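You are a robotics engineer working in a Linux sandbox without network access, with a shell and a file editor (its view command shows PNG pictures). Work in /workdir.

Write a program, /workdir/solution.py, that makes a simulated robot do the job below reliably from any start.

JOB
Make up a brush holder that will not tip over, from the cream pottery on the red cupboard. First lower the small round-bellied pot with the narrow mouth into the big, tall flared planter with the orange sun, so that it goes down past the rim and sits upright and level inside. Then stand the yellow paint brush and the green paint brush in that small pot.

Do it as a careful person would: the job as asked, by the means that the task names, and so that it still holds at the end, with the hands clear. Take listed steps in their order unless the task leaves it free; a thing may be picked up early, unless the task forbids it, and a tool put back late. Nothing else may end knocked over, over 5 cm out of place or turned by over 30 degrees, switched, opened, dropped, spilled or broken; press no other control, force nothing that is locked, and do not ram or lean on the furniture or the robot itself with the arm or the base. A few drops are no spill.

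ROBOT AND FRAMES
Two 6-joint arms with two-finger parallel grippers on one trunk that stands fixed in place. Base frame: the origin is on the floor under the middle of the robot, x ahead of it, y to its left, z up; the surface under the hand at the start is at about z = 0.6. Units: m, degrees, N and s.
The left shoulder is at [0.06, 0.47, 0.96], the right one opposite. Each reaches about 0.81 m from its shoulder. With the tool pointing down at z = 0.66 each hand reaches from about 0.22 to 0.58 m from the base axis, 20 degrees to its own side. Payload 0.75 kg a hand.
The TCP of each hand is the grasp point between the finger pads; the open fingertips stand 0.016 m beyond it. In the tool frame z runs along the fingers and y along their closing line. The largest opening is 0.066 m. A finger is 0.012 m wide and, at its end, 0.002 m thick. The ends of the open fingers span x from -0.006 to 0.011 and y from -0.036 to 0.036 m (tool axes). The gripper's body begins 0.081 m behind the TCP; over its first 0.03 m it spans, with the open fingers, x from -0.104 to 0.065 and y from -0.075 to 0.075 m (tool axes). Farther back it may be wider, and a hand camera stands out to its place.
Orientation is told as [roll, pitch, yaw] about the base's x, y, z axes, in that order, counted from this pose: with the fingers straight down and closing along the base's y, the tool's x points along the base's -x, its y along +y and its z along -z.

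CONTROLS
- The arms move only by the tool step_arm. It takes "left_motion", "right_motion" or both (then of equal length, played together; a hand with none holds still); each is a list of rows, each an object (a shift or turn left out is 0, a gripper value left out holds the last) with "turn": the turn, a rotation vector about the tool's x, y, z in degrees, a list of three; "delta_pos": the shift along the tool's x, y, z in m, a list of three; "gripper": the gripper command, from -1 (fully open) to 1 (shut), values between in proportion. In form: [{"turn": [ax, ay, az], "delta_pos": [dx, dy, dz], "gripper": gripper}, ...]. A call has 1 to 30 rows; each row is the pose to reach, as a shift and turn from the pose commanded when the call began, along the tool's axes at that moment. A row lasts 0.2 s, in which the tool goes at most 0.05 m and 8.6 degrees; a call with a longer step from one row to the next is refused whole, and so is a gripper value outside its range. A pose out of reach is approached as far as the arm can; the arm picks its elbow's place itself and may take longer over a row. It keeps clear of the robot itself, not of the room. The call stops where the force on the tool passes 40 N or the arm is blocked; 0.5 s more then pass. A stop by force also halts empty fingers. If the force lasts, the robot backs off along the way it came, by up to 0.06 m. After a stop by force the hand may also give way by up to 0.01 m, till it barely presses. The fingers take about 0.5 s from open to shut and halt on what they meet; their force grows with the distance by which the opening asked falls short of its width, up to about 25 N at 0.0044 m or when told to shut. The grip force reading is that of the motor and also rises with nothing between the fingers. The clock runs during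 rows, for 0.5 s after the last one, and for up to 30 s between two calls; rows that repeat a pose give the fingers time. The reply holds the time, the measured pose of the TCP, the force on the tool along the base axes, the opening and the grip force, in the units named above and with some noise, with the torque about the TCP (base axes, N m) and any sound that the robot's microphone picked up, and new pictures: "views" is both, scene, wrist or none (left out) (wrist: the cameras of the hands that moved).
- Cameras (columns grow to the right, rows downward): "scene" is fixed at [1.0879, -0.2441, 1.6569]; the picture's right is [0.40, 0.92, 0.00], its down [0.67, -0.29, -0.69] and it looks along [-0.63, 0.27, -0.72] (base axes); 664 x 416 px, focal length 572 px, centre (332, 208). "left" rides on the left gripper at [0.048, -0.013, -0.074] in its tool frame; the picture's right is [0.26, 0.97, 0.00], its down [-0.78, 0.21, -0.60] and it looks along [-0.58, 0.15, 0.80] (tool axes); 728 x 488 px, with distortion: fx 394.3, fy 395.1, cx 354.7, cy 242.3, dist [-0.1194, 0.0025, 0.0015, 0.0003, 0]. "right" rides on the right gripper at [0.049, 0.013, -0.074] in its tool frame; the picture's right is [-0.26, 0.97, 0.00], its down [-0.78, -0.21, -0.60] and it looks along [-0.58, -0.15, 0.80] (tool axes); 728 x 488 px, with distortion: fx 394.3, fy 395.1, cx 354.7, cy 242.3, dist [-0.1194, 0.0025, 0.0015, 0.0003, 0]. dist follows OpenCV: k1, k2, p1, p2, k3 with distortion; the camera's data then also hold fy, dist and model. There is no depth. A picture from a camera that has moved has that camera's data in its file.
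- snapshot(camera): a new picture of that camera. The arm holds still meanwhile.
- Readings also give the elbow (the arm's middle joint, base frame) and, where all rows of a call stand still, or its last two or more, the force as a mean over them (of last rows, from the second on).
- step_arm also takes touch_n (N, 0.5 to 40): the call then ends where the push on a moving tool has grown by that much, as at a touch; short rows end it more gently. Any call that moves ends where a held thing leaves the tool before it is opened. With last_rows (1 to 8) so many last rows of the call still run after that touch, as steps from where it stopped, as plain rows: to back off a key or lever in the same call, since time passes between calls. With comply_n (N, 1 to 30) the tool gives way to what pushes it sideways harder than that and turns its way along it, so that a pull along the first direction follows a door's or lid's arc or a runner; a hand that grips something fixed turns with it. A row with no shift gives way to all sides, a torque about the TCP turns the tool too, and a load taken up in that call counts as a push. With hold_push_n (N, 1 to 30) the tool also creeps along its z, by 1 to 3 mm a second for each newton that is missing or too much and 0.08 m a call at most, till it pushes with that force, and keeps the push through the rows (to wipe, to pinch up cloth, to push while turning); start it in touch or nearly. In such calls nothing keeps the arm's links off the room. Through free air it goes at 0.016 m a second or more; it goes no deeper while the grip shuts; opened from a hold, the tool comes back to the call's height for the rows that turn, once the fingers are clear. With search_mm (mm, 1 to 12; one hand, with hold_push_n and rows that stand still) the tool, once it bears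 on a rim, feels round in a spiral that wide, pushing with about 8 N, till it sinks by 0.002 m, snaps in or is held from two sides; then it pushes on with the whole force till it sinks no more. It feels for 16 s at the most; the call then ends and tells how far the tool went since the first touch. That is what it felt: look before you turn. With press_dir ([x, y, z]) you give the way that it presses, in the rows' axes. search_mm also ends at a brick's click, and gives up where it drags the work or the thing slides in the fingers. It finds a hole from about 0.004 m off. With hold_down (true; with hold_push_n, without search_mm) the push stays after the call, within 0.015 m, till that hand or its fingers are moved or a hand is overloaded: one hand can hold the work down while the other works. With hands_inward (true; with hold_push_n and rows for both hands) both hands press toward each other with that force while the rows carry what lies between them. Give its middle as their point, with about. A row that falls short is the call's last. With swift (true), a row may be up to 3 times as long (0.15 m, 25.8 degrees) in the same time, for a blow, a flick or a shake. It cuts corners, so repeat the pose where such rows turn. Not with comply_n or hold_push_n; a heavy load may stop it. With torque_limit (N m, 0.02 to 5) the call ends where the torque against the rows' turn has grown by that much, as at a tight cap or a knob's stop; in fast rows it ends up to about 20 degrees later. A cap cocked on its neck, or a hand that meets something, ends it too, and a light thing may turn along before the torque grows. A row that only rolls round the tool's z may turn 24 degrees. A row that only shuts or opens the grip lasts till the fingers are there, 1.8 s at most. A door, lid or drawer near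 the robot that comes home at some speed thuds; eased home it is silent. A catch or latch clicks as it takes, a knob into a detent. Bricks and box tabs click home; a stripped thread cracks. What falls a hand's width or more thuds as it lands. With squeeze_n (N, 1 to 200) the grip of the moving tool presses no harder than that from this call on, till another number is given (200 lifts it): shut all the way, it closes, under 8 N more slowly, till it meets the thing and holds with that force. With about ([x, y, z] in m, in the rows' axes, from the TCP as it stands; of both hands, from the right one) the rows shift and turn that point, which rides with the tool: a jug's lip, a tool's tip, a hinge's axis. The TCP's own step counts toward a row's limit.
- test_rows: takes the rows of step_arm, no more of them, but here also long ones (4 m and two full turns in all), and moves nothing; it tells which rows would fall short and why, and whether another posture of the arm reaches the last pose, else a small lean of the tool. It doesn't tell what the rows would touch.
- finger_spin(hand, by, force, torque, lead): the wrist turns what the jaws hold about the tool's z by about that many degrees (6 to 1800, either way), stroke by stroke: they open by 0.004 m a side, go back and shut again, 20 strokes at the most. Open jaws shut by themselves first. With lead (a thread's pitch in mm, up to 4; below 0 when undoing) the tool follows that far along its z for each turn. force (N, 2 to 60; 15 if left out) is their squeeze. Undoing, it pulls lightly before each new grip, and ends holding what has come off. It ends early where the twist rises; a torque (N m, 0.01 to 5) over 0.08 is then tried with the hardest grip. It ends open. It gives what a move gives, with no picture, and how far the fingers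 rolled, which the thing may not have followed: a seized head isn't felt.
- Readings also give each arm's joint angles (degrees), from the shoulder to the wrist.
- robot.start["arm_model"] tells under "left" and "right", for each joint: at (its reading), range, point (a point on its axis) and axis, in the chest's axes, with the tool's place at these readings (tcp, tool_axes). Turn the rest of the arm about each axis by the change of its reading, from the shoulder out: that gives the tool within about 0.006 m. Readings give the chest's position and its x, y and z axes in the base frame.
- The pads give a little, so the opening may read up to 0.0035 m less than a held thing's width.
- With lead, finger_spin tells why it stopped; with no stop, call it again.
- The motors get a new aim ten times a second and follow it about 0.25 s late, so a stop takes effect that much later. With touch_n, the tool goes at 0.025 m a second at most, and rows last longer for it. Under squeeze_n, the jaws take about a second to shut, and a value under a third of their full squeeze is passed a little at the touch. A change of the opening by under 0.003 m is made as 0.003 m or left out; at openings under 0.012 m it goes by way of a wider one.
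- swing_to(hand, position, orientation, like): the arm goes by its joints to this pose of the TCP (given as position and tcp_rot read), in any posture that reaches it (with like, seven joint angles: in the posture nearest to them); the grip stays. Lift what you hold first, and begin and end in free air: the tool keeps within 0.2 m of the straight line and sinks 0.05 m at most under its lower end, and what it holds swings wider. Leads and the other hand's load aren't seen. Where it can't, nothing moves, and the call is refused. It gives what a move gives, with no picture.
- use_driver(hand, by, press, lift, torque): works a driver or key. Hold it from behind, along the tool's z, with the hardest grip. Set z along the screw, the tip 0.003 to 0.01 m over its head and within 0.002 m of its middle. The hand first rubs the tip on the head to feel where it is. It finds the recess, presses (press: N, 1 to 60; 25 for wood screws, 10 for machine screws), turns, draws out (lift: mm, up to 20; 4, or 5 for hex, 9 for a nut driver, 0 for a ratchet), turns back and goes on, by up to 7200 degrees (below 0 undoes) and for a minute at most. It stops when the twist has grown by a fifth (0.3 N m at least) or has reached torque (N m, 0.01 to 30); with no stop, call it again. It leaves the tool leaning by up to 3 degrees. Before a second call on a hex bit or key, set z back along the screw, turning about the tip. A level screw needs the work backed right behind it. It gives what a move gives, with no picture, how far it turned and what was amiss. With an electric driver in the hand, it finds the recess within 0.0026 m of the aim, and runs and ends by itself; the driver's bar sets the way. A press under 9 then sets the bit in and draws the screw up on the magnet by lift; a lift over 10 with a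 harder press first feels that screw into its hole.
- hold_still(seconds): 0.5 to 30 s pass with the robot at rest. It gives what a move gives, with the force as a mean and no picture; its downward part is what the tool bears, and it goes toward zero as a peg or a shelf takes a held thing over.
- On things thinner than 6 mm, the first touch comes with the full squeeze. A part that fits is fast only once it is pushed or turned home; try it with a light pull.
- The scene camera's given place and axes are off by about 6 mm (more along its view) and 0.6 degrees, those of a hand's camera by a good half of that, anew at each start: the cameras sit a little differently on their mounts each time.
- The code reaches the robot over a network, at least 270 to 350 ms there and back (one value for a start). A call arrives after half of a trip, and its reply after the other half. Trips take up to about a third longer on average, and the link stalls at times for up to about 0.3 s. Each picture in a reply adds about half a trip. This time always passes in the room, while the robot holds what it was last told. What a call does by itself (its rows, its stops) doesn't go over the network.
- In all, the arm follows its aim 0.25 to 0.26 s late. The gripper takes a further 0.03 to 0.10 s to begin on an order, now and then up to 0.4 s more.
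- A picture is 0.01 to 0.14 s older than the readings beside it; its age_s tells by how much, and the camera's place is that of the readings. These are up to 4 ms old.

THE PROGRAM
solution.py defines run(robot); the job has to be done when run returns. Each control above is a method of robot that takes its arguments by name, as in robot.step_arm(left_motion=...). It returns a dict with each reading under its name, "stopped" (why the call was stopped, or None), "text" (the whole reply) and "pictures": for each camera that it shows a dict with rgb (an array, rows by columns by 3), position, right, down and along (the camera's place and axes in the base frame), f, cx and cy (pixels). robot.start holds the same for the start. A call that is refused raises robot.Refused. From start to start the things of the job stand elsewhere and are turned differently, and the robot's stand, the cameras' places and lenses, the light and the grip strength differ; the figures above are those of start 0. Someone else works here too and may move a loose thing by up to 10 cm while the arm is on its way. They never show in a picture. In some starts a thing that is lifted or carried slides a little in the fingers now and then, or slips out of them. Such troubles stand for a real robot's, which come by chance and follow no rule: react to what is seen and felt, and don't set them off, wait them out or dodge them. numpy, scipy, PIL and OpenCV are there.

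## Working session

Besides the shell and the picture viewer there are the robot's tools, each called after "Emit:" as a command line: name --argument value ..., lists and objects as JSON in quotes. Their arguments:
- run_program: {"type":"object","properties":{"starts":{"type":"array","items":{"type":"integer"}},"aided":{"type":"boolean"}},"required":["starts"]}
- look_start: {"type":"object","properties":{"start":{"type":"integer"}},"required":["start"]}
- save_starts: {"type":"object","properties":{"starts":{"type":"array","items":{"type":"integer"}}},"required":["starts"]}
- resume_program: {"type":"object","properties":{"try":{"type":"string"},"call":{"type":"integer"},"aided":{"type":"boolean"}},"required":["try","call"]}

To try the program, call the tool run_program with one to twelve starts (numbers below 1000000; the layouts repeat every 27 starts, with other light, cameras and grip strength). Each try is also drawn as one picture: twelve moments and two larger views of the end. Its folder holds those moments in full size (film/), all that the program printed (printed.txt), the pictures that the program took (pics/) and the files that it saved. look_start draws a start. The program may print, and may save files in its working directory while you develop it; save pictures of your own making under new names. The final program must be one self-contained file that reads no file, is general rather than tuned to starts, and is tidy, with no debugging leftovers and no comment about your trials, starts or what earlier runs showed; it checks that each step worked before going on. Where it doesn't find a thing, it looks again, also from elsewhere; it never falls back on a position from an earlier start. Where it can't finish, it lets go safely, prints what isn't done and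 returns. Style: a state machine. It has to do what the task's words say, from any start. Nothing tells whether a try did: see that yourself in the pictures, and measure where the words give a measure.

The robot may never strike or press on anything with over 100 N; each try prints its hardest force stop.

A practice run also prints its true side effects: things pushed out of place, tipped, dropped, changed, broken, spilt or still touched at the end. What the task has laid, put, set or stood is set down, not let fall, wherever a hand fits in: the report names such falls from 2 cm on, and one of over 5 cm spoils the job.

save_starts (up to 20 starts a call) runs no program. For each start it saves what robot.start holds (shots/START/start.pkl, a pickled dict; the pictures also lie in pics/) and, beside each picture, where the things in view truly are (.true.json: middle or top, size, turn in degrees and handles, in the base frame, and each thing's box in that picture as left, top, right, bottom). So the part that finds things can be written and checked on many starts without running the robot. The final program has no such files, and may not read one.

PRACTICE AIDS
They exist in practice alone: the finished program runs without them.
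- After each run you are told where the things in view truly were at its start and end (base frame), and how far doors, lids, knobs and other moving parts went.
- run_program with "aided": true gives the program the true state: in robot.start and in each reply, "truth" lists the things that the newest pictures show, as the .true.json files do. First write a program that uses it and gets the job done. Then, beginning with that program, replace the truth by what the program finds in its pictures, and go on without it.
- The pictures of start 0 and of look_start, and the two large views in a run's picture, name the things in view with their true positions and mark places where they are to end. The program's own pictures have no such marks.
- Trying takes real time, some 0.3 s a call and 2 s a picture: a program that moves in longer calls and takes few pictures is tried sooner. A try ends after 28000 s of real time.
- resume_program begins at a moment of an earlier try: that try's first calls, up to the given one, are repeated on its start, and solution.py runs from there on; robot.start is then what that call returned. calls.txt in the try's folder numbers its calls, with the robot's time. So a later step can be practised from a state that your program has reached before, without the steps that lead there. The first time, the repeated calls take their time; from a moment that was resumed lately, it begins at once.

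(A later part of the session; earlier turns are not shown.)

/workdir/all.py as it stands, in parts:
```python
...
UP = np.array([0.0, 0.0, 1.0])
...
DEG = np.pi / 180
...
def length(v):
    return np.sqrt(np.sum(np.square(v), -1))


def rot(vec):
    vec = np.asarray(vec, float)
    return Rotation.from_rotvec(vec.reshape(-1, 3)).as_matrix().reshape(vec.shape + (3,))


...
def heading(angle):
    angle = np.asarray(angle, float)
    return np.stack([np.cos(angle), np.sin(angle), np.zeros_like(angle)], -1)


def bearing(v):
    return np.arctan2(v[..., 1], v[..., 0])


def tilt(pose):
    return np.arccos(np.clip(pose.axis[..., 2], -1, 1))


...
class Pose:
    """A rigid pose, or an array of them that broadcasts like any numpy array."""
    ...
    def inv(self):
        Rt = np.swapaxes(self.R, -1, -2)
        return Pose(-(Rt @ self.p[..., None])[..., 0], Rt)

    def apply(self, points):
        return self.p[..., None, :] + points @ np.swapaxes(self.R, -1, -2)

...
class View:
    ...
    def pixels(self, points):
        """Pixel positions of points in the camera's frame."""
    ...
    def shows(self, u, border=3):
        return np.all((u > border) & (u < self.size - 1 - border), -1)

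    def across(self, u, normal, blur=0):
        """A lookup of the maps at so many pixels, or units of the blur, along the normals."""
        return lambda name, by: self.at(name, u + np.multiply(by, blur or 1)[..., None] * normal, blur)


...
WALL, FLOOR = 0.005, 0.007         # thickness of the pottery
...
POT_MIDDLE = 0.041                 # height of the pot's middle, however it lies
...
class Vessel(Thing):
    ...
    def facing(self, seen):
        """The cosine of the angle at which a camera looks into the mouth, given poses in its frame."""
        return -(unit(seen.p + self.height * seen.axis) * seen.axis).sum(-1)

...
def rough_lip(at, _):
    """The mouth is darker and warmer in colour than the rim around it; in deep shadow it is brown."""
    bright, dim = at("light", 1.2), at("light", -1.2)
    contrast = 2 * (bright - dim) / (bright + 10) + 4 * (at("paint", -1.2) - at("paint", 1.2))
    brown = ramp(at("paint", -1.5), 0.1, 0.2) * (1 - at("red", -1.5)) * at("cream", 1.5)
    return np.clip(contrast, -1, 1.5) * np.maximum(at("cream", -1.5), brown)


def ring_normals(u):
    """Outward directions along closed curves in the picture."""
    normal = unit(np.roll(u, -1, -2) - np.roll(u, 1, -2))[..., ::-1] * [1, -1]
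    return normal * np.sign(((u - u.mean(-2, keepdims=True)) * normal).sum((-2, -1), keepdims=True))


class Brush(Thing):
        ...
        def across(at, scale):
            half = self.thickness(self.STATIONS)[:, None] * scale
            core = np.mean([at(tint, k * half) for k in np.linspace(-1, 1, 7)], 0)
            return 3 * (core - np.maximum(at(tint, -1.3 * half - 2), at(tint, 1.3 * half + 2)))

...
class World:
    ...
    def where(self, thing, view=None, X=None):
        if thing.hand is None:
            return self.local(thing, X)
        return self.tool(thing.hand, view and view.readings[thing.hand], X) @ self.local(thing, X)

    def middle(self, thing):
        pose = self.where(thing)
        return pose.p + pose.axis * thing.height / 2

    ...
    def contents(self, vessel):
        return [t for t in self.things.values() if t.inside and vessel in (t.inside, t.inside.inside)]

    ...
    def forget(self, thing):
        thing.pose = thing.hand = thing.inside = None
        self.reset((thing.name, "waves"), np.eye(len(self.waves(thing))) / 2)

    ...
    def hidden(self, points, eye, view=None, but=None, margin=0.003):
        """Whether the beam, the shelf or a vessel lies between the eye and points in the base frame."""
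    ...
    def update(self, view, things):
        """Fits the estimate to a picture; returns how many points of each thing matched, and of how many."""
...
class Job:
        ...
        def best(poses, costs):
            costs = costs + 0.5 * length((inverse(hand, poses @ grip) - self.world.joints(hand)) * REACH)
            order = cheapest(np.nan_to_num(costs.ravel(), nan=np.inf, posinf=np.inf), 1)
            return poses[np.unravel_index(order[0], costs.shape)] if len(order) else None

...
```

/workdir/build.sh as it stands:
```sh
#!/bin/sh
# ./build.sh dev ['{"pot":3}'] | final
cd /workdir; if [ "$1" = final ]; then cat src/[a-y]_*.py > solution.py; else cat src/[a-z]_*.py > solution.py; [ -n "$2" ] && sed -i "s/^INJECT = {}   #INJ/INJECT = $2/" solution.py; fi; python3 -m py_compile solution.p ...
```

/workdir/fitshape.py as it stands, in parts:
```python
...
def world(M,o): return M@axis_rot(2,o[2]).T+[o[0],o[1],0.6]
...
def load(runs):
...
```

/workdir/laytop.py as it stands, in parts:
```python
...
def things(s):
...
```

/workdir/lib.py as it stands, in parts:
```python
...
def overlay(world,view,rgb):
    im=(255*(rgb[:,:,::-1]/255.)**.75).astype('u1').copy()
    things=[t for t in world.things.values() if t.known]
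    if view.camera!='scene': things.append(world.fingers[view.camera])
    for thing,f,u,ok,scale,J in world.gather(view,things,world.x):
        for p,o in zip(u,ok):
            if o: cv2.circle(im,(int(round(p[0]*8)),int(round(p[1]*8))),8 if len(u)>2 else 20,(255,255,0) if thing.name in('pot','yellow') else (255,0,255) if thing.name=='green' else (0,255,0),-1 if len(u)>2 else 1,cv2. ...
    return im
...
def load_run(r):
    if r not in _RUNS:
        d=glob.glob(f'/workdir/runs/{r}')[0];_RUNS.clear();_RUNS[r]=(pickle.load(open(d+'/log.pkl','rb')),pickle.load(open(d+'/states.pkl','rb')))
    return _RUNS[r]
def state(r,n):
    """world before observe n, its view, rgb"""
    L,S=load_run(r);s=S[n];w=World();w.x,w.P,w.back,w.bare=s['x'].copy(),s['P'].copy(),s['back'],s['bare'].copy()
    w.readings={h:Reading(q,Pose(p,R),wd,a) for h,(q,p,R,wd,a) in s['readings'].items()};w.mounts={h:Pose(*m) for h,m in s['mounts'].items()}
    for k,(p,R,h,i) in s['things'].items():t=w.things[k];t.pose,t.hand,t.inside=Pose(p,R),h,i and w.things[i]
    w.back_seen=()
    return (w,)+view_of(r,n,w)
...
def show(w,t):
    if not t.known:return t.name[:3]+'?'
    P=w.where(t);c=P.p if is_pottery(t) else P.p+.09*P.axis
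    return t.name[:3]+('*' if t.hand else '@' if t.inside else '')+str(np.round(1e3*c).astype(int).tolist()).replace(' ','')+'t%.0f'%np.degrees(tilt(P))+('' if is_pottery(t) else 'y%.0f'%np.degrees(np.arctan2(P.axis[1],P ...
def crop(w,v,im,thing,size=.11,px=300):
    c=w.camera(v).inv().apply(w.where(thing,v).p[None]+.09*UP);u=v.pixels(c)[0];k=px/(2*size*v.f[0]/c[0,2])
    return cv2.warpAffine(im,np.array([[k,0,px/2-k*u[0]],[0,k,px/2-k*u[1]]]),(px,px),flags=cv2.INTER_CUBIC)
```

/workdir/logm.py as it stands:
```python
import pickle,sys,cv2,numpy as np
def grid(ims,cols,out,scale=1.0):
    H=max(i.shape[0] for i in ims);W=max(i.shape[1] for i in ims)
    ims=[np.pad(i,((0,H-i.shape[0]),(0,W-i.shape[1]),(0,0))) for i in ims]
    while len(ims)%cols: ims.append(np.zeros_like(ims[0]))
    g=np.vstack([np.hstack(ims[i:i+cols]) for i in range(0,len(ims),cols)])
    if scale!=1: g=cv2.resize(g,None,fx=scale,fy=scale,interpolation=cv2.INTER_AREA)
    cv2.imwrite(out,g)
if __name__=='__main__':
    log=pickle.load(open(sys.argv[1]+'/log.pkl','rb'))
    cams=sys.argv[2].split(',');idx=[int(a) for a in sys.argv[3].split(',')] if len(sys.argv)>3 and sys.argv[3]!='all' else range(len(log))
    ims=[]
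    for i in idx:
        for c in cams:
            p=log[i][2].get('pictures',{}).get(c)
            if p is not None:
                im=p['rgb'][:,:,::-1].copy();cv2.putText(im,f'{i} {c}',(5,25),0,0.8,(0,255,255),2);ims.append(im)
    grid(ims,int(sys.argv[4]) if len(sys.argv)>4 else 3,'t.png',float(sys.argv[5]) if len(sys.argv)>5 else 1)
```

```bash
cd /workdir; cat src/e_find.py | sed -n 1,180p
```

```text
# ---------------------------------------------------------------- finding things

def edge_scores(view, camera, angle, offsets, blur):
    """How well a picture shows the red ending at the top's two long edges, for each distance of the back one."""
    normal, along = heading(angle), np.arange(-0.8, 0.8, 0.01)[:, None] * heading(angle + np.pi / 2)
    behind = np.maximum(camera.p @ normal - offsets + 0.005, 0)       # from behind, the shelf hides the edge
    ends = offsets - behind * (SHELF_Z[1] - TOP) / (camera.p[2] - SHELF_Z[1]) - 0.005 * (behind > 0)

    def edge(distances, outward):
        ahead = camera.inv().apply(distances[:, None, None] * normal + along + TOP * UP)
        u, beyond = view.pixels(ahead), view.pixels(ahead + 0.05 * outward @ camera.R)
        sideways = unit(np.gradient(u, axis=1))[..., ::-1] * [1, -1]
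        at = view.across(u, sideways * np.sign(((beyond - u) * sideways).sum(-1, keepdims=True)), blur)
        fall = ramp(at("glow", -1.3) - at("glow", 1.3), 0.08, 0.5) * at("red", -2.5) * (1 - 0.6 * at("dark", 2.5))
        shown = view.shows(u, 8) & (ahead[..., 2] > 0.05)
        return (fall * shown).sum(1), (ramp(view.at("glow", beyond), 0.55, 0.8) * shown).sum(1)

    back, more_red = edge(ends, normal)
    return back - 0.5 * more_red + 0.6 * edge(offsets - TOP_DEPTH, -normal)[0]


def find_back(world, view):
    """Keeps two sight lines to where the top ends at the back, if no picture has shown that better."""
    camera = world.camera(view)
    angles, offsets = np.arange(-70, 70.1, 1) * DEG, np.arange(0.35, 0.8, 0.004)
    for blur in (2, 0):
        scores = np.array([edge_scores(view, camera, angle, offsets, blur) for angle in angles])
        i, j = np.unravel_index(scores.argmax(), scores.shape)
        angle, offset = angles[i], offsets[j]
        angles, offsets = angle + np.arange(-2, 2.1, 0.2) * DEG, offset + np.arange(-0.02, 0.021, 0.001)
    if scores.max() > (world.back_seen[0] if world.back_seen else 20):
        normal, along = heading(angle), np.outer([-0.3, 0.3], heading(angle + np.pi / 2))
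        shelf = (offset - 0.005) * normal + SHELF_Z[1] * UP
        middle = shelf if (camera.p - shelf) @ normal > 0 else offset * normal + TOP * UP
        world.back_seen = scores.max(), view, camera.inv().apply(middle + along)


def back_edge(camera, sights):
    """Normal and distance of the top's back edge; a camera behind it sees the red end at the shelf."""
    rays = sights @ camera.R.T
    a, b = camera.p + rays * (TOP - camera.p[2]) / rays[:, 2:]
    normal = unit(np.cross(b - a, UP))
    behind = max((camera.p - a) @ normal, 0)
    return normal, a @ normal + behind * (SHELF_Z[1] - TOP) / (camera.p[2] - TOP) + 0.005 * (behind > 0)


def vessel_scores(view, seen, vessel):
    """How well the vessel's silhouette fits the picture in each of these poses in the camera's frame."""
    ways = heading(np.arange(32) * np.pi / 16)[:, :2]
    ahead = seen.apply(vessel.rings[:11:2, ::2].reshape(-1, 3))
    u = view.pixels(ahead)
    centre = u.mean(1, keepdims=True)
    support = ((u - centre) @ ways.T).max(1)
    radius = (support[:, None] / np.maximum(ways @ ways.T, 1e-3)).min(2)[..., None]
    slack = 1.2 + 0.003 * view.f[0] / np.maximum(ahead[:, :, 2:].mean(1, keepdims=True), 0.03)
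    inner, outer, middle = (centre + r * ways for r in (radius - slack, radius + slack, radius / 2))
    cream, beyond = view.at("cream", inner), view.at("red", outer)
    warm_in, warm_out = view.at("paint", inner, 1), view.at("paint", outer, 1, outside=1)
    paler = ramp(warm_in - 1.5 * warm_out, 0, 0.05) * (1 - view.at("dark", outer))
    score = cream * np.maximum(beyond, 0.6 * paler) - 0.3 * cream * view.at("cream", outer) * (1 - paler)
    score = (score - 1.5 * view.at("red", inner) - view.at("red", middle)).mean(1)
    blue = view.at("blue", middle).mean(1)
    return score + (ramp(blue, 0.05, 0.25) - 0.8 if vessel.name == "cup" else -2 * blue)


def attitudes(tipped_too):
    """Poses of a vessel that rests on the top close to the origin."""
    offsets = np.arange(-4, 5, 2) / 1000
    x, y, angle, lean = grid(offsets, offsets, [0], [0])
    if tipped_too:
        more = grid(2 * offsets, 2 * offsets, np.arange(0, 360, 30) * DEG, [REST_TILTS[1]])
        x, y, angle, lean = np.hstack([[x, y, angle, lean], more])
    return fallen(np.c_[x, y], angle, lean)


def find_vessels(world, view, wanted):
    """Poses for those of the wanted vessels that the picture shows standing on the top."""
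    camera = world.camera(view)
    into, spots = camera.inv(), top_points(0.006).reshape(-1, 3)
    spots = spots[world.inset(spots) > 0.01]
    spots = spots[into.apply(spots)[:, 2] > 0.1]
    options = []
    for vessel in wanted:
        nearby = attitudes(vessel.name == "pot" and world.upset)
        u = view.pixels(into.apply(spots[:, None] + vessel.rings[5, ::6] * [0.8, 0.8, 1]))
        likely = spots[(vessel.colour(view, u).mean(1) > 0.35) & (view.at("red", u).mean(1) < 0.2)]
        scores = vessel_scores(view, into @ Pose(likely, np.eye(3)), vessel) if len(likely) else np.zeros(0)
        while len(scores) and scores.max() > 0.1:
            spot = likely[scores.argmax()]
            poses = nearby.shifted(spot * [1, 1, 0])
            fine = vessel_scores(view, into @ poses, vessel)
            options.append((fine.max(), vessel, spot, poses[fine.argmax()]))
            scores[length(likely - spot) < 0.04] = 0
    taken = [(v, world.middle(v)) for v in world.vessels() if v not in wanted]
    found = {}
    for score, vessel, spot, pose in sorted(options, key=lambda option: -option[0]):
        clear = all(length((spot - p)[:2]) > 0.7 * (vessel.radius + other.radius) for other, p in taken)
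        if score > 0.42 and vessel not in found and clear:
            found[vessel] = pose
            taken.append((vessel, spot))
    return found


def mistaken_vessels(world, view):
    """The empty vessels that the picture shows elsewhere, or in whose place it shows another."""
    free = [t for t in world.things.values() if isinstance(t, Vessel) and t.on_top and not world.contents(t)]
    found = find_vessels(world, view, free).items()
    return [vessel for vessel in free if vessel.known and any(
        (other is vessel) != (length((pose.p - world.middle(vessel))[:2]) < 0.05) for other, pose in found)]


def pot_scores(world, view, poses, blur):
    """How well a picture shows the pot's silhouette and mouth in each of these poses; `blur` is in metres."""
    pot, camera = world.things["pot"], world.camera(view)
    seen, ways = camera.inv() @ poses, heading(np.arange(24) * np.pi / 12)[:, :2]
    if seen.p[:, 2].min() < 0.06:
        return np.zeros(poses.shape)
    blur = max(round(blur * view.f[0] / seen.p[:, 2].mean()), 1)
    u = view.pixels(seen.apply(pot.rings[[0, 2, 4, 6, 8, 10], ::2].reshape(-1, 3)))
    at = view.across(np.take_along_axis(u, (u @ ways.T).argmax(1)[..., None], 1), ways, blur)
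    silhouette = at("cream", -1.5) * (at("red", 1.5) - 0.2 * at("cream", 1.5)) - at("red", -1.5)
    u = view.pixels(seen.apply(pot.rings[-1, ::2]))
    at = view.across(u, ring_normals(u), blur)
    lip = np.minimum(rough_lip(at, None), 0.6) - 0.2 * at("cream", -1.5)
    return silhouette.mean(1) + ramp(pot.facing(seen), 0.1, 0.3) * lip.mean(1)


def find_attitude(world, views, spot):
    """The pose of the pot on the top near this spot, upright or on its side, that fits the pictures best."""
    random, found = world.random, []
    for lean in REST_TILTS:
        spread = np.r_[0.012, 0.012, 2.0 * (lean > 0)]
        guesses = np.r_[spot[:2], 0] + spread * random.standard_normal((600 if lean else 200, 3))
        for blur, shrink in ((0.003, 0.3), (0.002, 0.15), (0.0012, 0.08)):
            poses = fallen(guesses[:, :2], guesses[:, 2], lean)
            scores = sum(pot_scores(world, view, poses, blur) for view in views)
            guesses = np.repeat(guesses[np.argsort(-scores)[:12]], 25, 0)
            guesses += shrink * spread * [1, 1, 0.4] * random.standard_normal(guesses.shape)
        found.append((scores.max() - 0.03 * len(views) * (lean > 0), poses[scores.argmax()]))
    return max(found, key=lambda pair: pair[0])


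def fit_nested(world, view, guesses):
    """The score and the pose of the pot in the planter that fit best, from guesses of its shift and turn."""
    pot, camera, random = world.things["pot"], world.camera(view), world.random
    into, centre = camera.inv(), world.where(world.things["planter"]).p + (FLOOR + POT_MIDDLE) * UP
    for blur in np.round(np.maximum(view.f[0] / length(centre - camera.p) * np.array([0.002, 0.0015, 0.001]), 1)):
        lean = length(guesses[:, 3:])
        rise = 0.013 * ramp(lean, 5 * DEG, 40 * DEG)[:, None] * UP          # a wedged pot does not reach the floor
        poses = Pose(centre + guesses[:, :3] + rise, rot(guesses[:, 3:])) @ Pose(-POT_MIDDLE * UP, np.eye(3))
        ring = poses.apply(pot.rings[-1, ::2])
        u = view.pixels(into.apply(ring))
        score = rough_lip(view.across(u, ring_normals(u), blur), None) * (pot.facing(into @ poses) > 0.25)[:, None]
        order = np.argsort(-score.sum(1))[:60]
        plain = ~world.hidden(ring[order].reshape(-1, 3), camera.p, view, but=pot).reshape(len(order), -1)
        score = (np.minimum(score[order], 0.6) * plain).mean(1) - 0.1 * np.minimum(lean[order], 0.7)
        best = poses[order[score.argmax()]]
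        guesses = np.repeat(guesses[order[np.argsort(-score)[:10]]], 80, 0)
        guesses += random.standard_normal(guesses.shape) * [0.001, 0.001, 0.0005, 0.036, 0.036, 0]
    return score.max(), best


def find_nested(world, view):
    """The pose of the pot, about upright or wedged, if the picture shows its mouth inside the planter; else None."""
    random, count = world.random, 3000
    ahead = world.camera(view).inv().apply(world.where(world.things["planter"]).p[None] + 0.09 * UP)
    if not view.shows(view.pixels(ahead), 20)[0] or ahead[0, 2] < 0.07:
        return None
    upright = random.normal(0, [0.004, 0.004, 0.002, 0.3, 0.3, 0], (count, 6)) * random.uniform(0.1, 1.5, (count, 1))
    wedged = np.c_[upright[:, :3], heading(random.uniform(0, 2 * np.pi, count)) * random.uniform(0.5, 1.3, (count, 1))]
    score, pose = max((fit_nested(world, view, guesses) for guesses in (upright, wedged)), key=lambda pair: pair[0])
    return pose if score > 0.36 else None


def find_lying(world, view, brush):
    """The pose of a brush that the picture shows lying on the top, or None."""
    camera = world.camera(view)
    into, points = camera.inv(), top_points(0.002, TOP + Brush.RADIUS)
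```

```bash
cd /workdir; cat > t_103.py <<'E'
from lib import *
L,S=load_run('064_start103')
for n in range(10,min(len(S),60)):
    w,v,im=state('064_start103',n)
    pot=w.things['pot']
    if pot.known:
        P=w.where(pot); print(n,v.camera,S[n]['call'],show(w,pot),'bear%.0f'%np.degrees(bearing(P.axis)),np.round(1e3*w.middle(pot)),show(w,w.things['planter']))
E
python3 t_103.py; sed -n '/^def observe/,/^def /p' src/e_find.py; sed -n '/^class Vessel/,/^class Brush/p' src/c_things.py
```

```text
10 left 15 pot*[416,132,630]t5 bear-163 [413. 131. 670.] pla[325,245,600]t0
11 scene 17 pot*[329,243,732]t1 bear155 [328. 243. 772.] pla[325,245,600]t0
12 left 17 pot*[332,243,732]t2 bear165 [330. 243. 772.] pla[325,245,600]t0
16 scene 27 pot@[343,246,634]t44 bear-179 [315. 245. 663.] pla[324,244,600]t0
17 left 27 pot@[343,246,634]t44 bear-178 [315. 245. 663.] pla[324,244,600]t0
18 scene 29 pot@[342,246,632]t45 bear-177 [314. 245. 661.] pla[325,244,600]t0
19 left 29 pot@[342,246,632]t45 bear-177 [314. 245. 661.] pla[324,244,600]t0
27 left 38 pot@[340,235,633]t42 bear176 [314. 236. 663.] pla[323,242,600]t0
28 scene 40 pot@[339,237,632]t43 bear177 [312. 238. 661.] pla[323,242,600]t0
29 left 40 pot@[340,237,631]t43 bear177 [313. 238. 661.] pla[323,242,600]t0
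32 left 42 pot@[345,240,635]t46 bear180 [317. 240. 663.] pla[323,242,600]t0
40 left 51 pot@[340,238,629]t44 bear175 [313. 240. 658.] pla[323,241,600]t0
41 scene 53 pot@[341,239,629]t44 bear175 [313. 241. 658.] pla[323,241,600]t0
42 left 53 pot@[341,239,629]t44 bear175 [313. 241. 658.] pla[323,241,600]t0
47 right 58 pot@[340,242,629]t44 bear-179 [313. 241. 657.] pla[323,241,600]t0
50 scene 62 pot@[333,234,628]t37 bear163 [311. 240. 660.] pla[323,241,600]t0
51 left 62 pot@[338,233,629]t42 bear164 [312. 241. 659.] pla[323,241,600]t0
56 right 67 pot@[336,239,628]t38 bear179 [312. 240. 659.] pla[323,241,600]t0
def observe(world, view):
    """Takes in a picture: refines what is known, drops what has gone and finds what is missing."""
    things, pot, planter = world.things.values(), world.things["pot"], world.things["planter"]
    if view.camera != "scene":
        fingers = world.fingers[view.camera]
        world.redraw(view.camera, 0.1)
        if view.readings[view.camera].width > 0.02:
            world.update(view, [fingers])
        fingers.blot_out(view, world.camera(view).inv() @ world.where(fingers, view))
    blot_out_arms(world, view)
    if world.back_seen is None:
        find_back(world, view)
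    if world.back_seen:
        world.back = back_edge(world.camera(world.back_seen[1]), world.back_seen[2])
    before, doubtful, fresh = (world.x.copy(), world.P.copy()), [], {}

    def fit():
        world.x, world.P = before[0].copy(), before[1].copy()
        for thing in doubtful:
            world.loosen(thing, [0.005, 0.005, 0])
        for thing, (pose, vessel) in fresh.items():
            world.forget(thing)
            if vessel:
                world.put_inside(thing, pose, vessel)
            else:
                world.put_on_top(thing, pose, 0.01)
        return world.update(view, [t for t in things if t.known])

    def adopt(poses, vessel=None):
        poses = {thing: (pose, vessel) for thing, pose in poses.items() if pose is not None}
        fresh.update(poses)
        return fit() if poses else matched

    matched = fit()
    gone = [t for t in things if t.known and t.on_top and has_gone(world, view, t)]
    if gone == [planter]:
        doubtful += gone + world.contents(planter)
        matched = fit()
        gone = [planter] if has_gone(world, view, planter) else []
    if planter in gone:
        world.lost_at = world.where(planter).p
    if gone:
        for thing in gone + [t for vessel in gone for t in world.contents(vessel)]:
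            world.forget(thing)
        matched = fit()
    if world.back is not None:
        matched = adopt(find_vessels(world, view, [t for t in things if isinstance(t, Vessel) and not t.known]))
        if planter.known and not pot.known:
            matched = adopt({pot: find_nested(world, view)}, planter)
        matched = adopt({t: find_lying(world, view, t) for t in things if isinstance(t, Brush) and not t.known})
    view.fitted, view.matched = world.camera(view), matched
    world.bare &= all(thing.known for thing in gone)
    ahead = view.fitted.inv().apply(CELLS)
    if view.camera == "scene" or view.matches() > 40:
        world.bare |= (view.at("bare", view.pixels(ahead), 2) > 0.95) & (ahead[..., 2] > 0.05)
class Vessel(Thing):
    """Hand-made pottery: a body of revolution with a few harmonics of unknown phase on it."""

    LEVELS = np.array([0, .05, .12, .22, .35, .5, .65, .8, .92, .98, 1])
    AROUND = np.arange(48) * 2 * np.pi / 48

    def __init__(self, name, height, radii, foot_waves, lip_waves, rim_waves):
        super().__init__(name)
        self.height, self.radii = height / 1000, np.array(radii) / 1000
        self.zs, self.radius, self.mouth = self.LEVELS * self.height, self.radii.max(), self.radii[-1] - WALL
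        t = np.r_[self.LEVELS, 1][:, None, None]
        radii, out = np.r_[self.radii, self.mouth][:, None, None], heading(self.AROUND)
        self.rings = radii * out + t * self.height * UP
        swell = ((1 - t) * self.harmonics(foot_waves) + t * self.harmonics(lip_waves)) / 100
        self.bends = (radii * out)[..., None] * swell[:, :, None] \
            + UP[:, None] * (t * t * self.harmonics(rim_waves) / 1000)[:, :, None]
        self.gaps = self.gap_table()

    def harmonics(self, waves):
        columns = []
        for k, (a, b) in enumerate(np.reshape(waves, (4, 2)), 1):
            c, s = np.cos(k * self.AROUND), np.sin(k * self.AROUND)
            columns += [a * c + b * s, a * s - b * c]
        return np.stack(columns, -1)

    def gap_table(self):
        """Distance to the wall by radius (columns) and height (rows), in millimetre steps."""
        z = np.arange(0.002, self.height - 0.001, 0.001)
        wall = np.c_[np.interp(z, self.zs, self.radii) - WALL / 2, z]
        floor = [(r, FLOOR / 2) for r in np.arange(0, self.radii[0], 0.001)]
        free = np.ones((300, 200), "u1")
        for r, h in np.vstack([wall, floor]):
            free[int(round(1000 * h)) + 80, int(round(1000 * r))] = 0
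        return cv2.distanceTransform(free, cv2.DIST_L2, cv2.DIST_MASK_PRECISE) / 1000 - 0.0035

    def gap(self, local):
        """Distance of points in the vessel's frame from its wall."""
        r, z = 1000 * np.hypot(local[..., 0], local[..., 1]), 1000 * local[..., 2] + 80
        return self.gaps[np.clip(z + 0.5, 0, 299).astype(int), np.minimum(r + 0.5, 199).astype(int)]

    def spheres(self):
        ring = heading(np.arange(12) * np.pi / 6)
        levels = np.arange(0.012, self.height, 0.02)
        centres = [(np.interp(z, self.zs, self.radii) - 0.011) * ring + z * UP for z in levels]
        return np.vstack(centres), np.full(12 * len(levels), 0.012)

    def hides(self, local, eye, margin):
        """Whether the wall lies between the eye and points, all in the vessel's frame."""
        rise = eye[2] - local[:, 2:]
        t = (self.zs - local[:, 2:]) / np.where(np.abs(rise) < 1e-6, 1e-6, rise)
        r = length(local[:, None, :2] + t[..., None] * (eye[:2] - local[:, None, :2]))
        inside = (local[:, 2] < self.height) & (length(local[:, :2]) < np.interp(local[:, 2], self.zs, self.radii))
        crosses = (t > 0) & (t < 1) & (r < self.radii + margin)
        through_mouth = crosses[:, -1] & (r[:, -1] < self.mouth - margin) & (local[:, 2] > 0)
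        return np.where(inside, ~through_mouth, crosses.any(1))

    def facing(self, seen):
        """The cosine of the angle at which a camera looks into the mouth, given poses in its frame."""
        return -(unit(seen.p + self.height * seen.axis) * seen.axis).sum(-1)

    def outline(self, view, seen, waves, spacing=5):
        """Points along the silhouette, their shape terms and outward directions in the picture."""
        mesh, bends = self.rings[:-1].reshape(-1, 3), self.bends[:-1].reshape(-1, 3, 8)
        points = seen.apply(mesh + bends @ waves)
        flat = points[:, :2] / np.maximum(points[:, 2:], 0.01)
        a = cv2.convexHull(flat.astype("f4"), returnPoints=False)[:, 0]
        b = np.roll(a, -1)
        sides = length(flat[b] - flat[a]) * view.f[0]
        run = np.r_[0, np.cumsum(sides)]
        count = int(np.clip(run[-1] / spacing, 24, 140))
        t = (np.arange(count) + 0.5) / count * run[-1]
        i = np.searchsorted(run, t) - 1
        f = ((t - run[i]) / sides[i])[:, None]
        local = mesh[a[i]] * (1 - f) + mesh[b[i]] * f
        bend = bends[a[i]] * (1 - f[..., None]) + bends[b[i]] * f[..., None]
        return local, bend, ring_normals(view.pixels(seen.apply(local + bend @ waves)))

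    def features(self, view, seen, waves):
        def silhouette(at, _):
            behind = at("red", 3.5) * at("red", 5) if self.hand is None else 1 - at("dark", 3.5)
            return (at("light", -1) - at("light", 1)) * at("cream", -2.5) * behind / 40

        def lip(at, _):
            bright, dim = at("light", 1.2), at("light", -1.2)
            return 5 * (bright - dim) / (bright + 10) * (1 - at("dark", -3)) * (1 - at("red", -3)) * (1 - at("red", 2))

        def rough_silhouette(at, _):
            return at("cream", -1.5) * at("red", 1.5)

        found = [] if self.inside else [Feature(*self.outline(view, seen, waves), silhouette, rough_silhouette)]
        if self.name == "pot" and self.facing(seen) > 0.2:
            ring, bend = self.rings[-1], self.bends[-1]
            normals = ring_normals(view.pixels(seen.apply(ring + bend @ waves)))
            found.append(Feature(ring, bend, normals, lip, rough_lip))
        return found

    def probes(self, view, seen, waves):
        """Points that must show the vessel's colour, a little inside its silhouette."""
        local, bend, _ = self.outline(view, seen, waves, spacing=12)
        inset = 0.003 + 2 * seen.p[2] / view.f[0]
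        local = local + bend @ waves
        return local + inset * unit(UP * self.height / 2 - local)

    def colour(self, view, u):
        return np.maximum(view.at("cream", u), view.at("blue", u) if self.name == "cup" else 0)


def rough_lip(at, _):
    """The mouth is darker and warmer in colour than the rim around it; in deep shadow it is brown."""
    bright, dim = at("light", 1.2), at("light", -1.2)
    contrast = 2 * (bright - dim) / (bright + 10) + 4 * (at("paint", -1.2) - at("paint", 1.2))
    brown = ramp(at("paint", -1.5), 0.1, 0.2) * (1 - at("red", -1.5)) * at("cream", 1.5)
    return np.clip(contrast, -1, 1.5) * np.maximum(at("cream", -1.5), brown)


def ring_normals(u):
    """Outward directions along closed curves in the picture."""
    normal = unit(np.roll(u, -1, -2) - np.roll(u, 1, -2))[..., ::-1] * [1, -1]
    return normal * np.sign(((u - u.mean(-2, keepdims=True)) * normal).sum((-2, -1), keepdims=True))


class Brush(Thing):
```

```bash
cd /workdir; cat > t_103b.py <<'E'
from lib import *
ims=[]
for n in (17,19,27,29,32,40):
    w,v,im=state('064_start103',n)
    a=crop(w,v,im[:,:,::-1].copy() if 0 else im,w.things['planter'],.09,300)
    o=overlay(w,v,im); ims.append(np.vstack([a[:,:,::-1],crop(w,v,o,w.things['planter'],.09,300)]))
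cv2.imwrite('t.png',np.hstack(ims))
E
python3 t_103b.py
```

```text
(no output)
```

View /workdir/t.png

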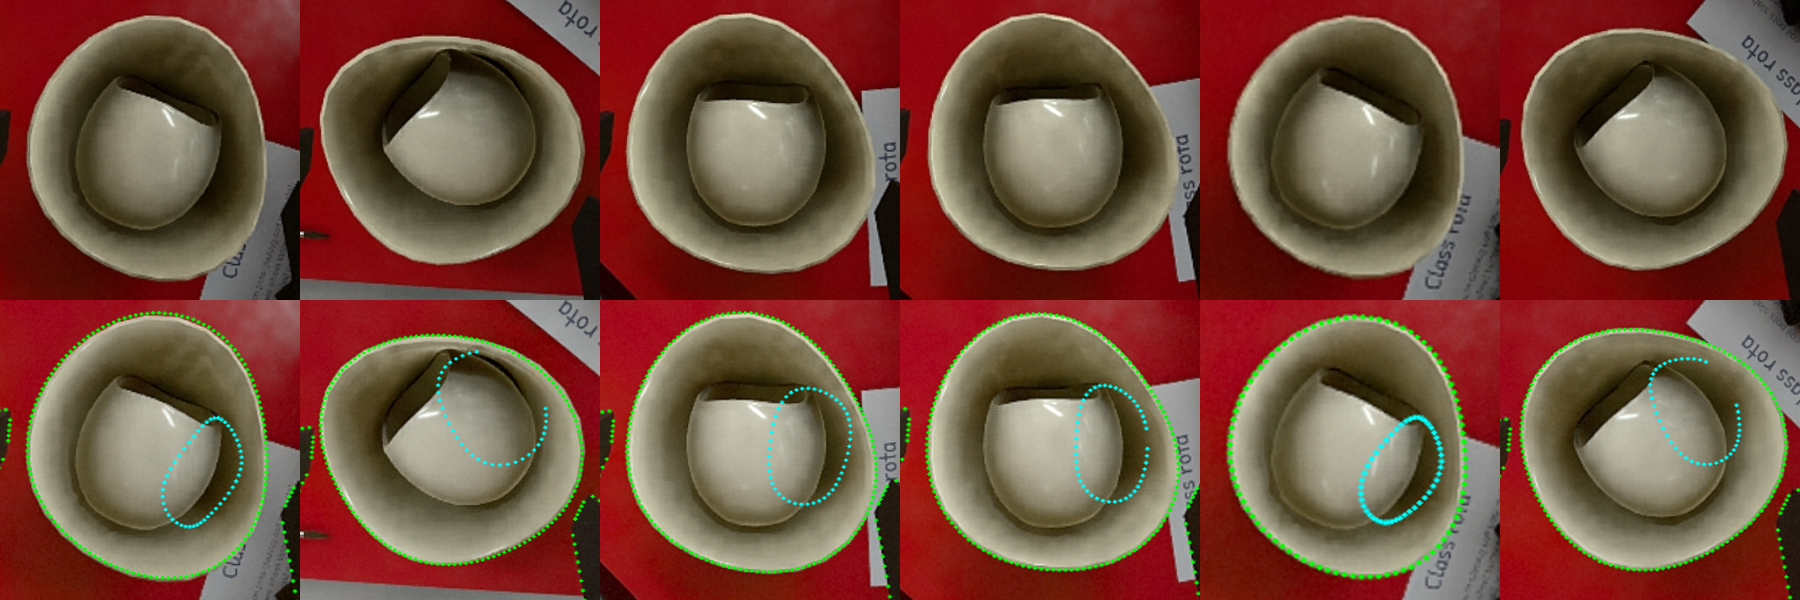

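```bash
cd /workdir; cat mk_nest.py t_nest.py t_nest_sum.py; sed -n '/^class View/,$p' src/b_view.py; nproc
```

```text
from lib import *
import os
out=[]
def add(r,n,kind,tr=None):
    w,v,im=state(r,n);pla=w.things['planter'];pot=w.things['pot']
    if not pla.known or pla.hand: return
    c=w.camera(v).inv().apply(w.where(pla).p[None]+.09*UP)
    if c[0,2]<.12 or not v.shows(v.pixels(c),30)[0]: return
    out.append((r,n,kind,tr))
for r,segs in {'060_start710':[(2,40,58)],'061_start710':[(2,7,58),(8,16,52),(17,27,29),(28,35,26),(36,44,0)],'062_start710':[(2,7,58),(8,58,53)]}.items():
    L,S=load_run(r)
    for a,b,t in segs:
        for n in range(a,min(b+1,len(S))): add(r,n,'tilt',t)
rng=np.random.default_rng(0)
for d in sorted(glob.glob('runs/044_*')+glob.glob('runs/055_*')+glob.glob('runs/049_*')):
    r=os.path.basename(d);L,S=load_run(r)
    e=[n for n,s in enumerate(S) if 'pot' in s['things'] and s['things']['pot'][3] is None and s['things']['pot'][2] is None and n>2]
    u=[n for n,s in enumerate(S) if 'pot' in s['things'] and s['things']['pot'][3]=='planter' and s['things']['pot'][1][2,2]>.99]
    for n in rng.permutation(e)[:7]: add(r,int(n),'empty')
    for n in rng.permutation(u)[:9]: add(r,int(n),'up',0)
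pickle.dump(out,open('nest.pkl','wb'))
from collections import Counter;print(Counter((k,t) for _,_,k,t in out))
from lib import *
import lib
exec(open('nested_old.txt').read(),lib.__dict__)
data=pickle.load(open('nest.pkl','rb'))
def rl2(at,_):
    bright, dim = at("light", 1.2), at("light", -1.2)
    return np.clip(2 * (bright - dim) / (bright + 10) + 4 * (at("paint", -1.2) - at("paint", 1.2)),-1,1.5)*np.maximum(at("cream",-1.5),ramp(at("paint",-1.5),.1,.2)*at("cream",1.5)*(1-at("red",-1.5)))
rl1=lib.rough_lip
res=[]
for r,n,kind,t in data[int(sys.argv[1])::2]:
    w,v,im=state(r,n);pot=w.things['pot'];pla=w.things['planter']
    for b in w.contents(pla): w.forget(b)
    w.forget(pot);w.update(v,[pla]);o={}
    lib.rough_lip=rl1;p=lib.find_nested_old(w,v);o['old']=p and (1,tilt(p)/DEG,bearing(p.axis)/DEG)
    for name,f in (('rl1',rl1),('rl2',rl2)):
        lib.rough_lip=f;lib.DBG[:]=[];p=lib.find_nested(w,v);o[name]=p and (max(d[0] for d in lib.DBG),tilt(p)/DEG,bearing(p.axis)/DEG);o[name+'s']=[(d[0],tilt(d[1])/DEG) for d in lib.DBG]
    res.append((r,n,kind,t or 0,v.camera,o))
pickle.dump(res,open(f'nest_res{sys.argv[1]}.pkl','wb'))
import pickle,numpy as np
np.set_printoptions(suppress=True,linewidth=200,precision=2)
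R=pickle.load(open('nest_res0.pkl','rb'))+pickle.load(open('nest_res1.pkl','rb'))
for cam in('scene','hand'):
  for k,t in sorted({(r[2],r[3]) for r in R}):
    X=[r for r in R if r[2]==k and r[3]==t and (r[4]=='scene')==(cam=='scene')]
    if not X: continue
    s=f"{cam} {k} {t} n={len(X)}"
    for m in [m for m in X[0][5] if not m.endswith('s')]:
        f=[r[5][m] for r in X if r[5][m]];good=sum(abs(a[1]-t)<14 for a in f)
        s+=f" | {m} good {good} bad {len(f)-good}"+(f" med {np.median([a[1] for a in f]):.0f}" if f else "")
    print(s)
class View:
    """One picture with its camera data, the arms' readings and its colour maps."""

    def __init__(self, camera, picture, readings):
        self.camera, self.readings = camera, dict(readings)
        u, _, v = np.linalg.svd(np.stack([picture["right"], picture["down"], picture["along"]], 1))
        self.given = Pose(picture["position"], u @ v)
        self.fitted = self.given       # the camera's pose as estimated with this picture
        self.matched = {}              # for each thing, how many of its points matched and how many were in view
        self.f = np.array([picture["f"], picture.get("fy", picture["f"])])
        self.centre = np.array([picture["cx"], picture["cy"]]) - 0.5
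        self.dist = picture.get("dist", np.zeros(5))
        self.size = np.array(picture["rgb"].shape[1::-1])
        R, G, B = cv2.split(cv2.GaussianBlur(picture["rgb"].astype("f4"), (0, 0), 0.7))
        peak = np.maximum(np.maximum(R, G), B)
        paint, greenness = np.clip((G - B) / (peak + 12), 0, 1), ramp(G / (R + 1), 1.0, 1.2)
        vivid = paint / 2 + np.log1p(np.maximum(G - B, 0) / 8) / 6
        red = (R > 28) & (R > 1.8 * G) & (R > 1.6 * B) & (G - B < 0.12 * R)
        self.maps = {
            "light": G,
            "shade": np.sqrt(peak),
            "dark": peak < 32,
            "red": red,
            "bare": red,
            "glow": (R - G) / np.percentile(np.r_[(R - G)[red], 100], 70),
            "ground": red | (G > 70) & (paint < 0.08),
            "cream": (G > 35) & (G > 0.28 * R) & (G - B > 0.03 * G) & (G < 1.15 * R),
            "blue": (B > 30) & (B > 1.6 * R) & (B > G),
            "paint": paint,
            "vivid": vivid,
            "yellow": vivid * (1 - greenness),
            "green": vivid * greenness,
        }
        self.maps = {name: image.astype("f4") for name, image in self.maps.items()}

    def matches(self):
        return sum(fits for fits, _ in self.matched.values())

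    def at(self, name, u, blur=0, outside=0.0):
        if blur and (name, blur) not in self.maps:
            self.maps[name, blur] = cv2.GaussianBlur(self.maps[name], (0, 0), blur)
        return sample(self.maps[(name, blur) if blur else name], u, outside)

    def pixels(self, points):
        """Pixel positions of points in the camera's frame."""
        x = points[..., :2] / np.maximum(points[..., 2:], 1e-3)
        r2 = np.minimum((x * x).sum(-1, keepdims=True), 2.4)
        k, a, b = self.dist, x[..., :1], x[..., 1:]
        skew = np.concatenate([2 * k[2] * a * b + k[3] * (r2 + 2 * a * a),
                               k[2] * (r2 + 2 * b * b) + 2 * k[3] * a * b], -1)
        return (x * (1 + k[0] * r2 + k[1] * r2 * r2) + np.where(r2 < 2.4, skew, 0)) * self.f + self.centre

    def shows(self, u, border=3):
        return np.all((u > border) & (u < self.size - 1 - border), -1)

    def across(self, u, normal, blur=0):
        """A lookup of the maps at so many pixels, or units of the blur, along the normals."""
        return lambda name, by: self.at(name, u + np.multiply(by, blur or 1)[..., None] * normal, blur)


def best_step(score, steps, reach):
    """Where each row of scores peaks within its reach, and whether the peak counts."""
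    score = np.where(np.abs(steps) <= reach[:, None] + 0.5, score, 0)
    weighted = score * (1 - 0.4 * np.square(steps / (reach[:, None] + 0.5)))
    rows, j = np.arange(len(score)), np.clip(weighted.argmax(1), 1, len(steps) - 2)
    before, peak, after = score[rows, j - 1], score[rows, j], score[rows, j + 1]
    fine = np.clip(0.5 * (before - after) / np.minimum(before - 2 * peak + after, -1e-6), -1, 1)
    offset = steps[j] + fine * (steps[1] - steps[0])
    return offset, (peak > 0.3) & (np.abs(offset) < reach)
2
```

```bash
cd /workdir; cat > t_nest2.py <<'E'
from lib import *
import lib
data=pickle.load(open('nest.pkl','rb'))
L,S=load_run('064_start103')
extra=[('064_start103',n,'lie',75) for n in range(14,70)]
def fit2(world, view, guesses, wb):
    pot, camera, random = world.things["pot"], world.camera(view), world.random
    into, centre = camera.inv(), world.where(world.things["planter"]).p + (FLOOR + POT_MIDDLE) * UP
    ways = heading(np.arange(24) * np.pi / 12)[:, :2]
    for blur in np.round(np.maximum(view.f[0] / length(centre - camera.p) * np.array([0.002, 0.0015, 0.001]), 1)):
        lean = length(guesses[:, 3:])
        rise = np.interp(lean/DEG,[5,40,60,75],[0,.013,.013,.007])[:, None] * UP
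        poses = Pose(centre + guesses[:, :3] + rise, rot(guesses[:, 3:])) @ Pose(-POT_MIDDLE * UP, np.eye(3))
        ring = poses.apply(pot.rings[-1, ::2])
        u = view.pixels(into.apply(ring))
        score = rough_lip(view.across(u, ring_normals(u), blur), None) * (pot.facing(into @ poses) > 0.08)[:, None]
        order = np.argsort(-np.minimum(score,.8).sum(1))[:100]
        plain = ~world.hidden(ring[order].reshape(-1, 3), camera.p, view, but=pot).reshape(len(order), -1)
        lipn = (np.minimum(score[order], 0.6) * plain).mean(1)
        ub = view.pixels((into@poses[order]).apply(pot.rings[[0, 2, 4, 6, 8], ::2].reshape(-1, 3)))
        at = view.across(np.take_along_axis(ub, (ub @ ways.T).argmax(1)[..., None], 1), ways, blur)
        belly = np.clip(2*(at("light",-1.5)-at("light",1.5))/(at("light",-1.5)+10),-.6,.6).mean(1)
        score = lipn - 0.1 * np.minimum(lean[order], 0.7) + wb*belly
        k=score.argmax();best = poses[order[k]]
        guesses = np.repeat(guesses[order[np.argsort(-score)[:10]]], 80, 0)
        guesses += random.standard_normal(guesses.shape) * [0.001, 0.001, 0.0005, 0.036, 0.036, 0]
    return score.max(), lipn[k], belly[k], tilt(best)/DEG, bearing(best.axis)/DEG, pot.facing(into@best)
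res=[]
D=(extra+[d for i,d in enumerate(data) if i%3==0])[int(sys.argv[1])::2]
for r,n,kind,t in D:
    w,v,im=state(r,n);pot=w.things['pot'];pla=w.things['planter']
    if not pla.known or v.camera=='scene': continue
    ahead = w.camera(v).inv().apply(w.where(pla).p[None] + 0.09 * UP)
    if not v.shows(v.pixels(ahead), 20)[0] or ahead[0, 2] < 0.07: continue
    for b in w.contents(pla): w.forget(b)
    w.forget(pot);w.update(v,[pla]);random=w.random;count=3000
    upright = random.normal(0, [0.004, 0.004, 0.002, 0.3, 0.3, 0], (count, 6)) * random.uniform(0.1, 1.5, (count, 1))
    wedged = np.c_[upright[:, :3], heading(random.uniform(0, 2 * np.pi, count)) * random.uniform(0.5, 1.1, (count, 1))]
    lie = np.c_[upright[:, :3], heading(random.uniform(0, 2 * np.pi, count)) * random.uniform(1.15, 1.4, (count, 1))]
    res.append((r,n,kind,t,[fit2(w,v,g,.5) for g in (upright,wedged,lie)]))
pickle.dump(res,open(f'nest_res{sys.argv[1]}.pkl','wb'))
E
time (python3 t_nest2.py 0 & python3 t_nest2.py 1; wait)
python3 - <<'E'
import pickle,numpy as np
np.set_printoptions(suppress=True,linewidth=200,precision=2)
R=pickle.load(open('/workdir/nest_res0.pkl','rb'))+pickle.load(open('/workdir/nest_res1.pkl','rb'))
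for k in ('lie','tilt','up','empty'):
    X=[r for r in R if r[2]==k]
    print(k,len(X))
    for r in X[:14 if k=='lie' else 7]: print('  ',r[1],r[3],*['| %.2f %.2f %.2f t%2.0f b%4.0f f%.2f'%a for a in r[4]])
E
```

```text
lie 31
   14 75 | 0.20 0.27 0.01 t59 b 174 f0.34 | 0.23 0.29 0.02 t51 b 128 f0.26 | 0.28 0.28 0.13 t68 b-173 f0.25
   20 75 | 0.27 0.26 0.16 t73 b -94 f0.28 | 0.23 0.28 0.05 t54 b  61 f0.20 | 0.32 0.35 0.08 t80 b 170 f0.32
   22 75 | 0.19 0.18 0.16 t73 b -94 f0.53 | 0.21 0.30 -0.04 t52 b  24 f0.29 | 0.24 0.20 0.22 t75 b -93 f0.49
   24 75 | 0.21 0.26 0.05 t48 b  51 f0.58 | 0.25 0.31 0.02 t65 b  36 f0.24 | 0.28 0.27 0.17 t79 b-179 f0.36
   30 75 | 0.26 0.33 -0.01 t60 b  67 f0.36 | 0.33 0.34 0.13 t66 b  24 f0.25 | 0.24 0.30 0.02 t70 b -91 f0.24
   32 75 | 0.30 0.37 -0.01 t71 b -94 f0.25 | 0.31 0.39 -0.01 t66 b  53 f0.34 | 0.37 0.35 0.19 t74 b -87 f0.22
   38 75 | 0.25 0.12 0.36 t33 b 117 f0.12 | 0.23 0.13 0.31 t32 b  51 f0.09 | 0.25 0.15 0.33 t75 b -95 f0.91
   40 75 | 0.28 0.31 0.08 t54 b  69 f0.36 | 0.30 0.31 0.13 t58 b  59 f0.30 | 0.28 0.27 0.16 t74 b -91 f0.25
   42 75 | 0.32 0.26 0.27 t74 b -93 f0.30 | 0.32 0.32 0.14 t57 b  39 f0.27 | 0.38 0.31 0.27 t73 b -94 f0.32
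   48 75 | 0.32 0.43 -0.07 t74 b -95 f0.49 | 0.27 0.31 0.06 t60 b  25 f0.26 | 0.33 0.41 -0.02 t73 b -94 f0.50
   52 75 | 0.22 0.32 -0.05 t57 b  62 f0.47 | 0.27 0.33 0.02 t65 b  28 f0.34 | 0.33 0.35 0.11 t68 b  29 f0.29
   54 75 | 0.30 0.36 0.01 t60 b  64 f0.42 | 0.33 0.38 0.04 t65 b  60 f0.34 | 0.36 0.35 0.16 t73 b -87 f0.22
   56 75 | 0.31 0.31 0.14 t74 b -91 f0.46 | 0.20 0.26 0.02 t50 b  43 f0.33 | 0.35 0.33 0.17 t74 b -92 f0.47
   60 75 | 0.23 0.25 0.10 t43 b 138 f0.11 | 0.25 0.17 0.32 t57 b  -2 f0.16 | 0.25 0.15 0.33 t74 b -95 f0.91
tilt 18
   9 58 | 0.50 0.51 0.13 t52 b   5 f0.40 | 0.52 0.50 0.18 t52 b   6 f0.39 | 0.32 0.36 0.07 t83 b-132 f0.21
   15 58 | 0.10 0.12 0.00 t16 b  21 f0.42 | 0.03 0.13 -0.10 t30 b -24 f0.44 | 0.04 0.13 -0.03 t83 b -45 f0.14
   21 58 | 0.47 0.49 0.11 t53 b  10 f0.52 | 0.48 0.48 0.13 t53 b  11 f0.52 | 0.44 0.39 0.25 t61 b  11 f0.41
   20 29 | 0.73 0.48 0.59 t29 b   7 f0.86 | 0.72 0.48 0.58 t29 b   7 f0.86 | 0.26 0.35 -0.05 t69 b  64 f0.38
   26 29 | 0.27 0.23 0.20 t35 b   9 f0.24 | 0.24 0.22 0.19 t41 b -11 f0.13 | 0.06 0.17 -0.07 t76 b 153 f0.41
   33 26 | 0.54 0.50 0.16 t26 b   5 f0.76 | 0.52 0.50 0.12 t28 b   5 f0.74 | 0.39 0.41 0.10 t83 b-117 f0.29
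   39 0 | 0.85 0.57 0.55 t 0 b -85 f1.00 | 0.33 0.44 -0.08 t66 b  38 f0.27 | 0.37 0.40 0.07 t70 b  86 f0.23
up 32
   19 0 | 0.88 0.60 0.58 t 3 b -60 f0.99 | 0.30 0.37 -0.01 t61 b  48 f0.41 | 0.39 0.40 0.13 t72 b 112 f0.26
   24 0 | 0.05 0.00 0.18 t25 b -43 f0.15 | -0.02 0.00 0.10 t59 b -39 f0.42 | 0.03 0.11 -0.02 t88 b-148 f0.45
   32 0 | 0.16 0.13 0.16 t30 b -92 f0.12 | 0.10 0.10 0.10 t29 b-158 f0.28 | 0.10 0.13 0.10 t71 b  -7 f0.19
   32 0 | 0.21 0.18 0.05 t 1 b 149 f0.93 | 0.13 0.21 -0.01 t52 b-114 f0.78 | 0.20 0.23 0.08 t73 b -90 f0.47
   17 0 | 0.86 0.58 0.56 t 1 b  83 f0.99 | 0.58 0.60 0.06 t26 b -12 f0.93 | 0.32 0.33 0.11 t66 b  49 f0.38
   54 0 | 0.70 0.52 0.36 t 1 b-153 f0.97 | 0.27 0.29 0.11 t55 b-145 f0.71 | 0.42 0.44 0.10 t83 b-131 f0.26
   58 0 | 0.34 0.20 0.29 t 2 b  13 f0.95 | 0.12 0.18 0.02 t69 b-108 f0.45 | 0.24 0.25 0.12 t80 b-130 f0.25
empty 7
   12 None | 0.06 0.04 0.07 t12 b -47 f0.76 | 0.02 0.00 0.13 t26 b-176 f0.50 | 0.01 0.05 0.05 t76 b-140 f0.35
   12 None | 0.23 0.34 -0.07 t75 b -91 f0.47 | 0.21 0.30 -0.03 t68 b -59 f0.51 | 0.26 0.35 -0.03 t78 b -73 f0.38
   18 None | 0.11 0.09 0.05 t 2 b-131 f0.57 | 0.08 0.07 0.13 t30 b 139 f0.24 | 0.01 0.03 0.11 t73 b-180 f0.24
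   16 None | 0.06 0.03 0.06 t 1 b-109 f0.58 | -0.03 0.02 0.02 t33 b 175 f0.35 | 0.05 0.09 0.05 t73 b -28 f0.32
   7 None | 0.07 0.07 0.05 t12 b 115 f0.31 | -0.02 0.03 0.03 t31 b-161 f0.74 | 0.01 0.06 0.03 t72 b-167 f0.72
   7 None | 0.08 0.07 0.07 t13 b 112 f0.26 | -0.01 0.02 0.08 t53 b -51 f0.35 | -0.03 0.03 0.02 t62 b -57 f0.39
   5 None | 0.09 0.13 0.06 t51 b-113 f0.62 | 0.09 0.13 0.05 t56 b-115 f0.56 | 0.09 0.12 0.09 t72 b-105 f0.49
real	0m26.686s
user	0m50.252s
sys	0m1.436s
```

```bash
cd /workdir; ./build.sh dev; cat tr.sh
```

```text
2712 solution.py
#!/bin/sh
# tr.sh RUN  -> compact state list ; tr.sh RUN from to -> lines
f=$(ls -d /workdir/runs/$1)/trace.txt
if [ -z "$2" ]; then grep -n -E '^[a-zA-Z]|^  plan' $f | sed -E 's/^([0-9]+):([a-z_]{3})[a-z_]* +[a-z]* t=.*/\1\2/; s/^[0-9]+:  plan (.)[a-z]* (...)[a-z]*/[\1 \2/; s/ None$/]/; s/cost/c/; s/spin/r/' | tr '\n' ' '; echo; else sed -n "$2,$3p" $f | sed -E 's/ +/ /g; s/\[ /[/g; s/legs1 //' | cut -c1-${4:-170}; fi
```

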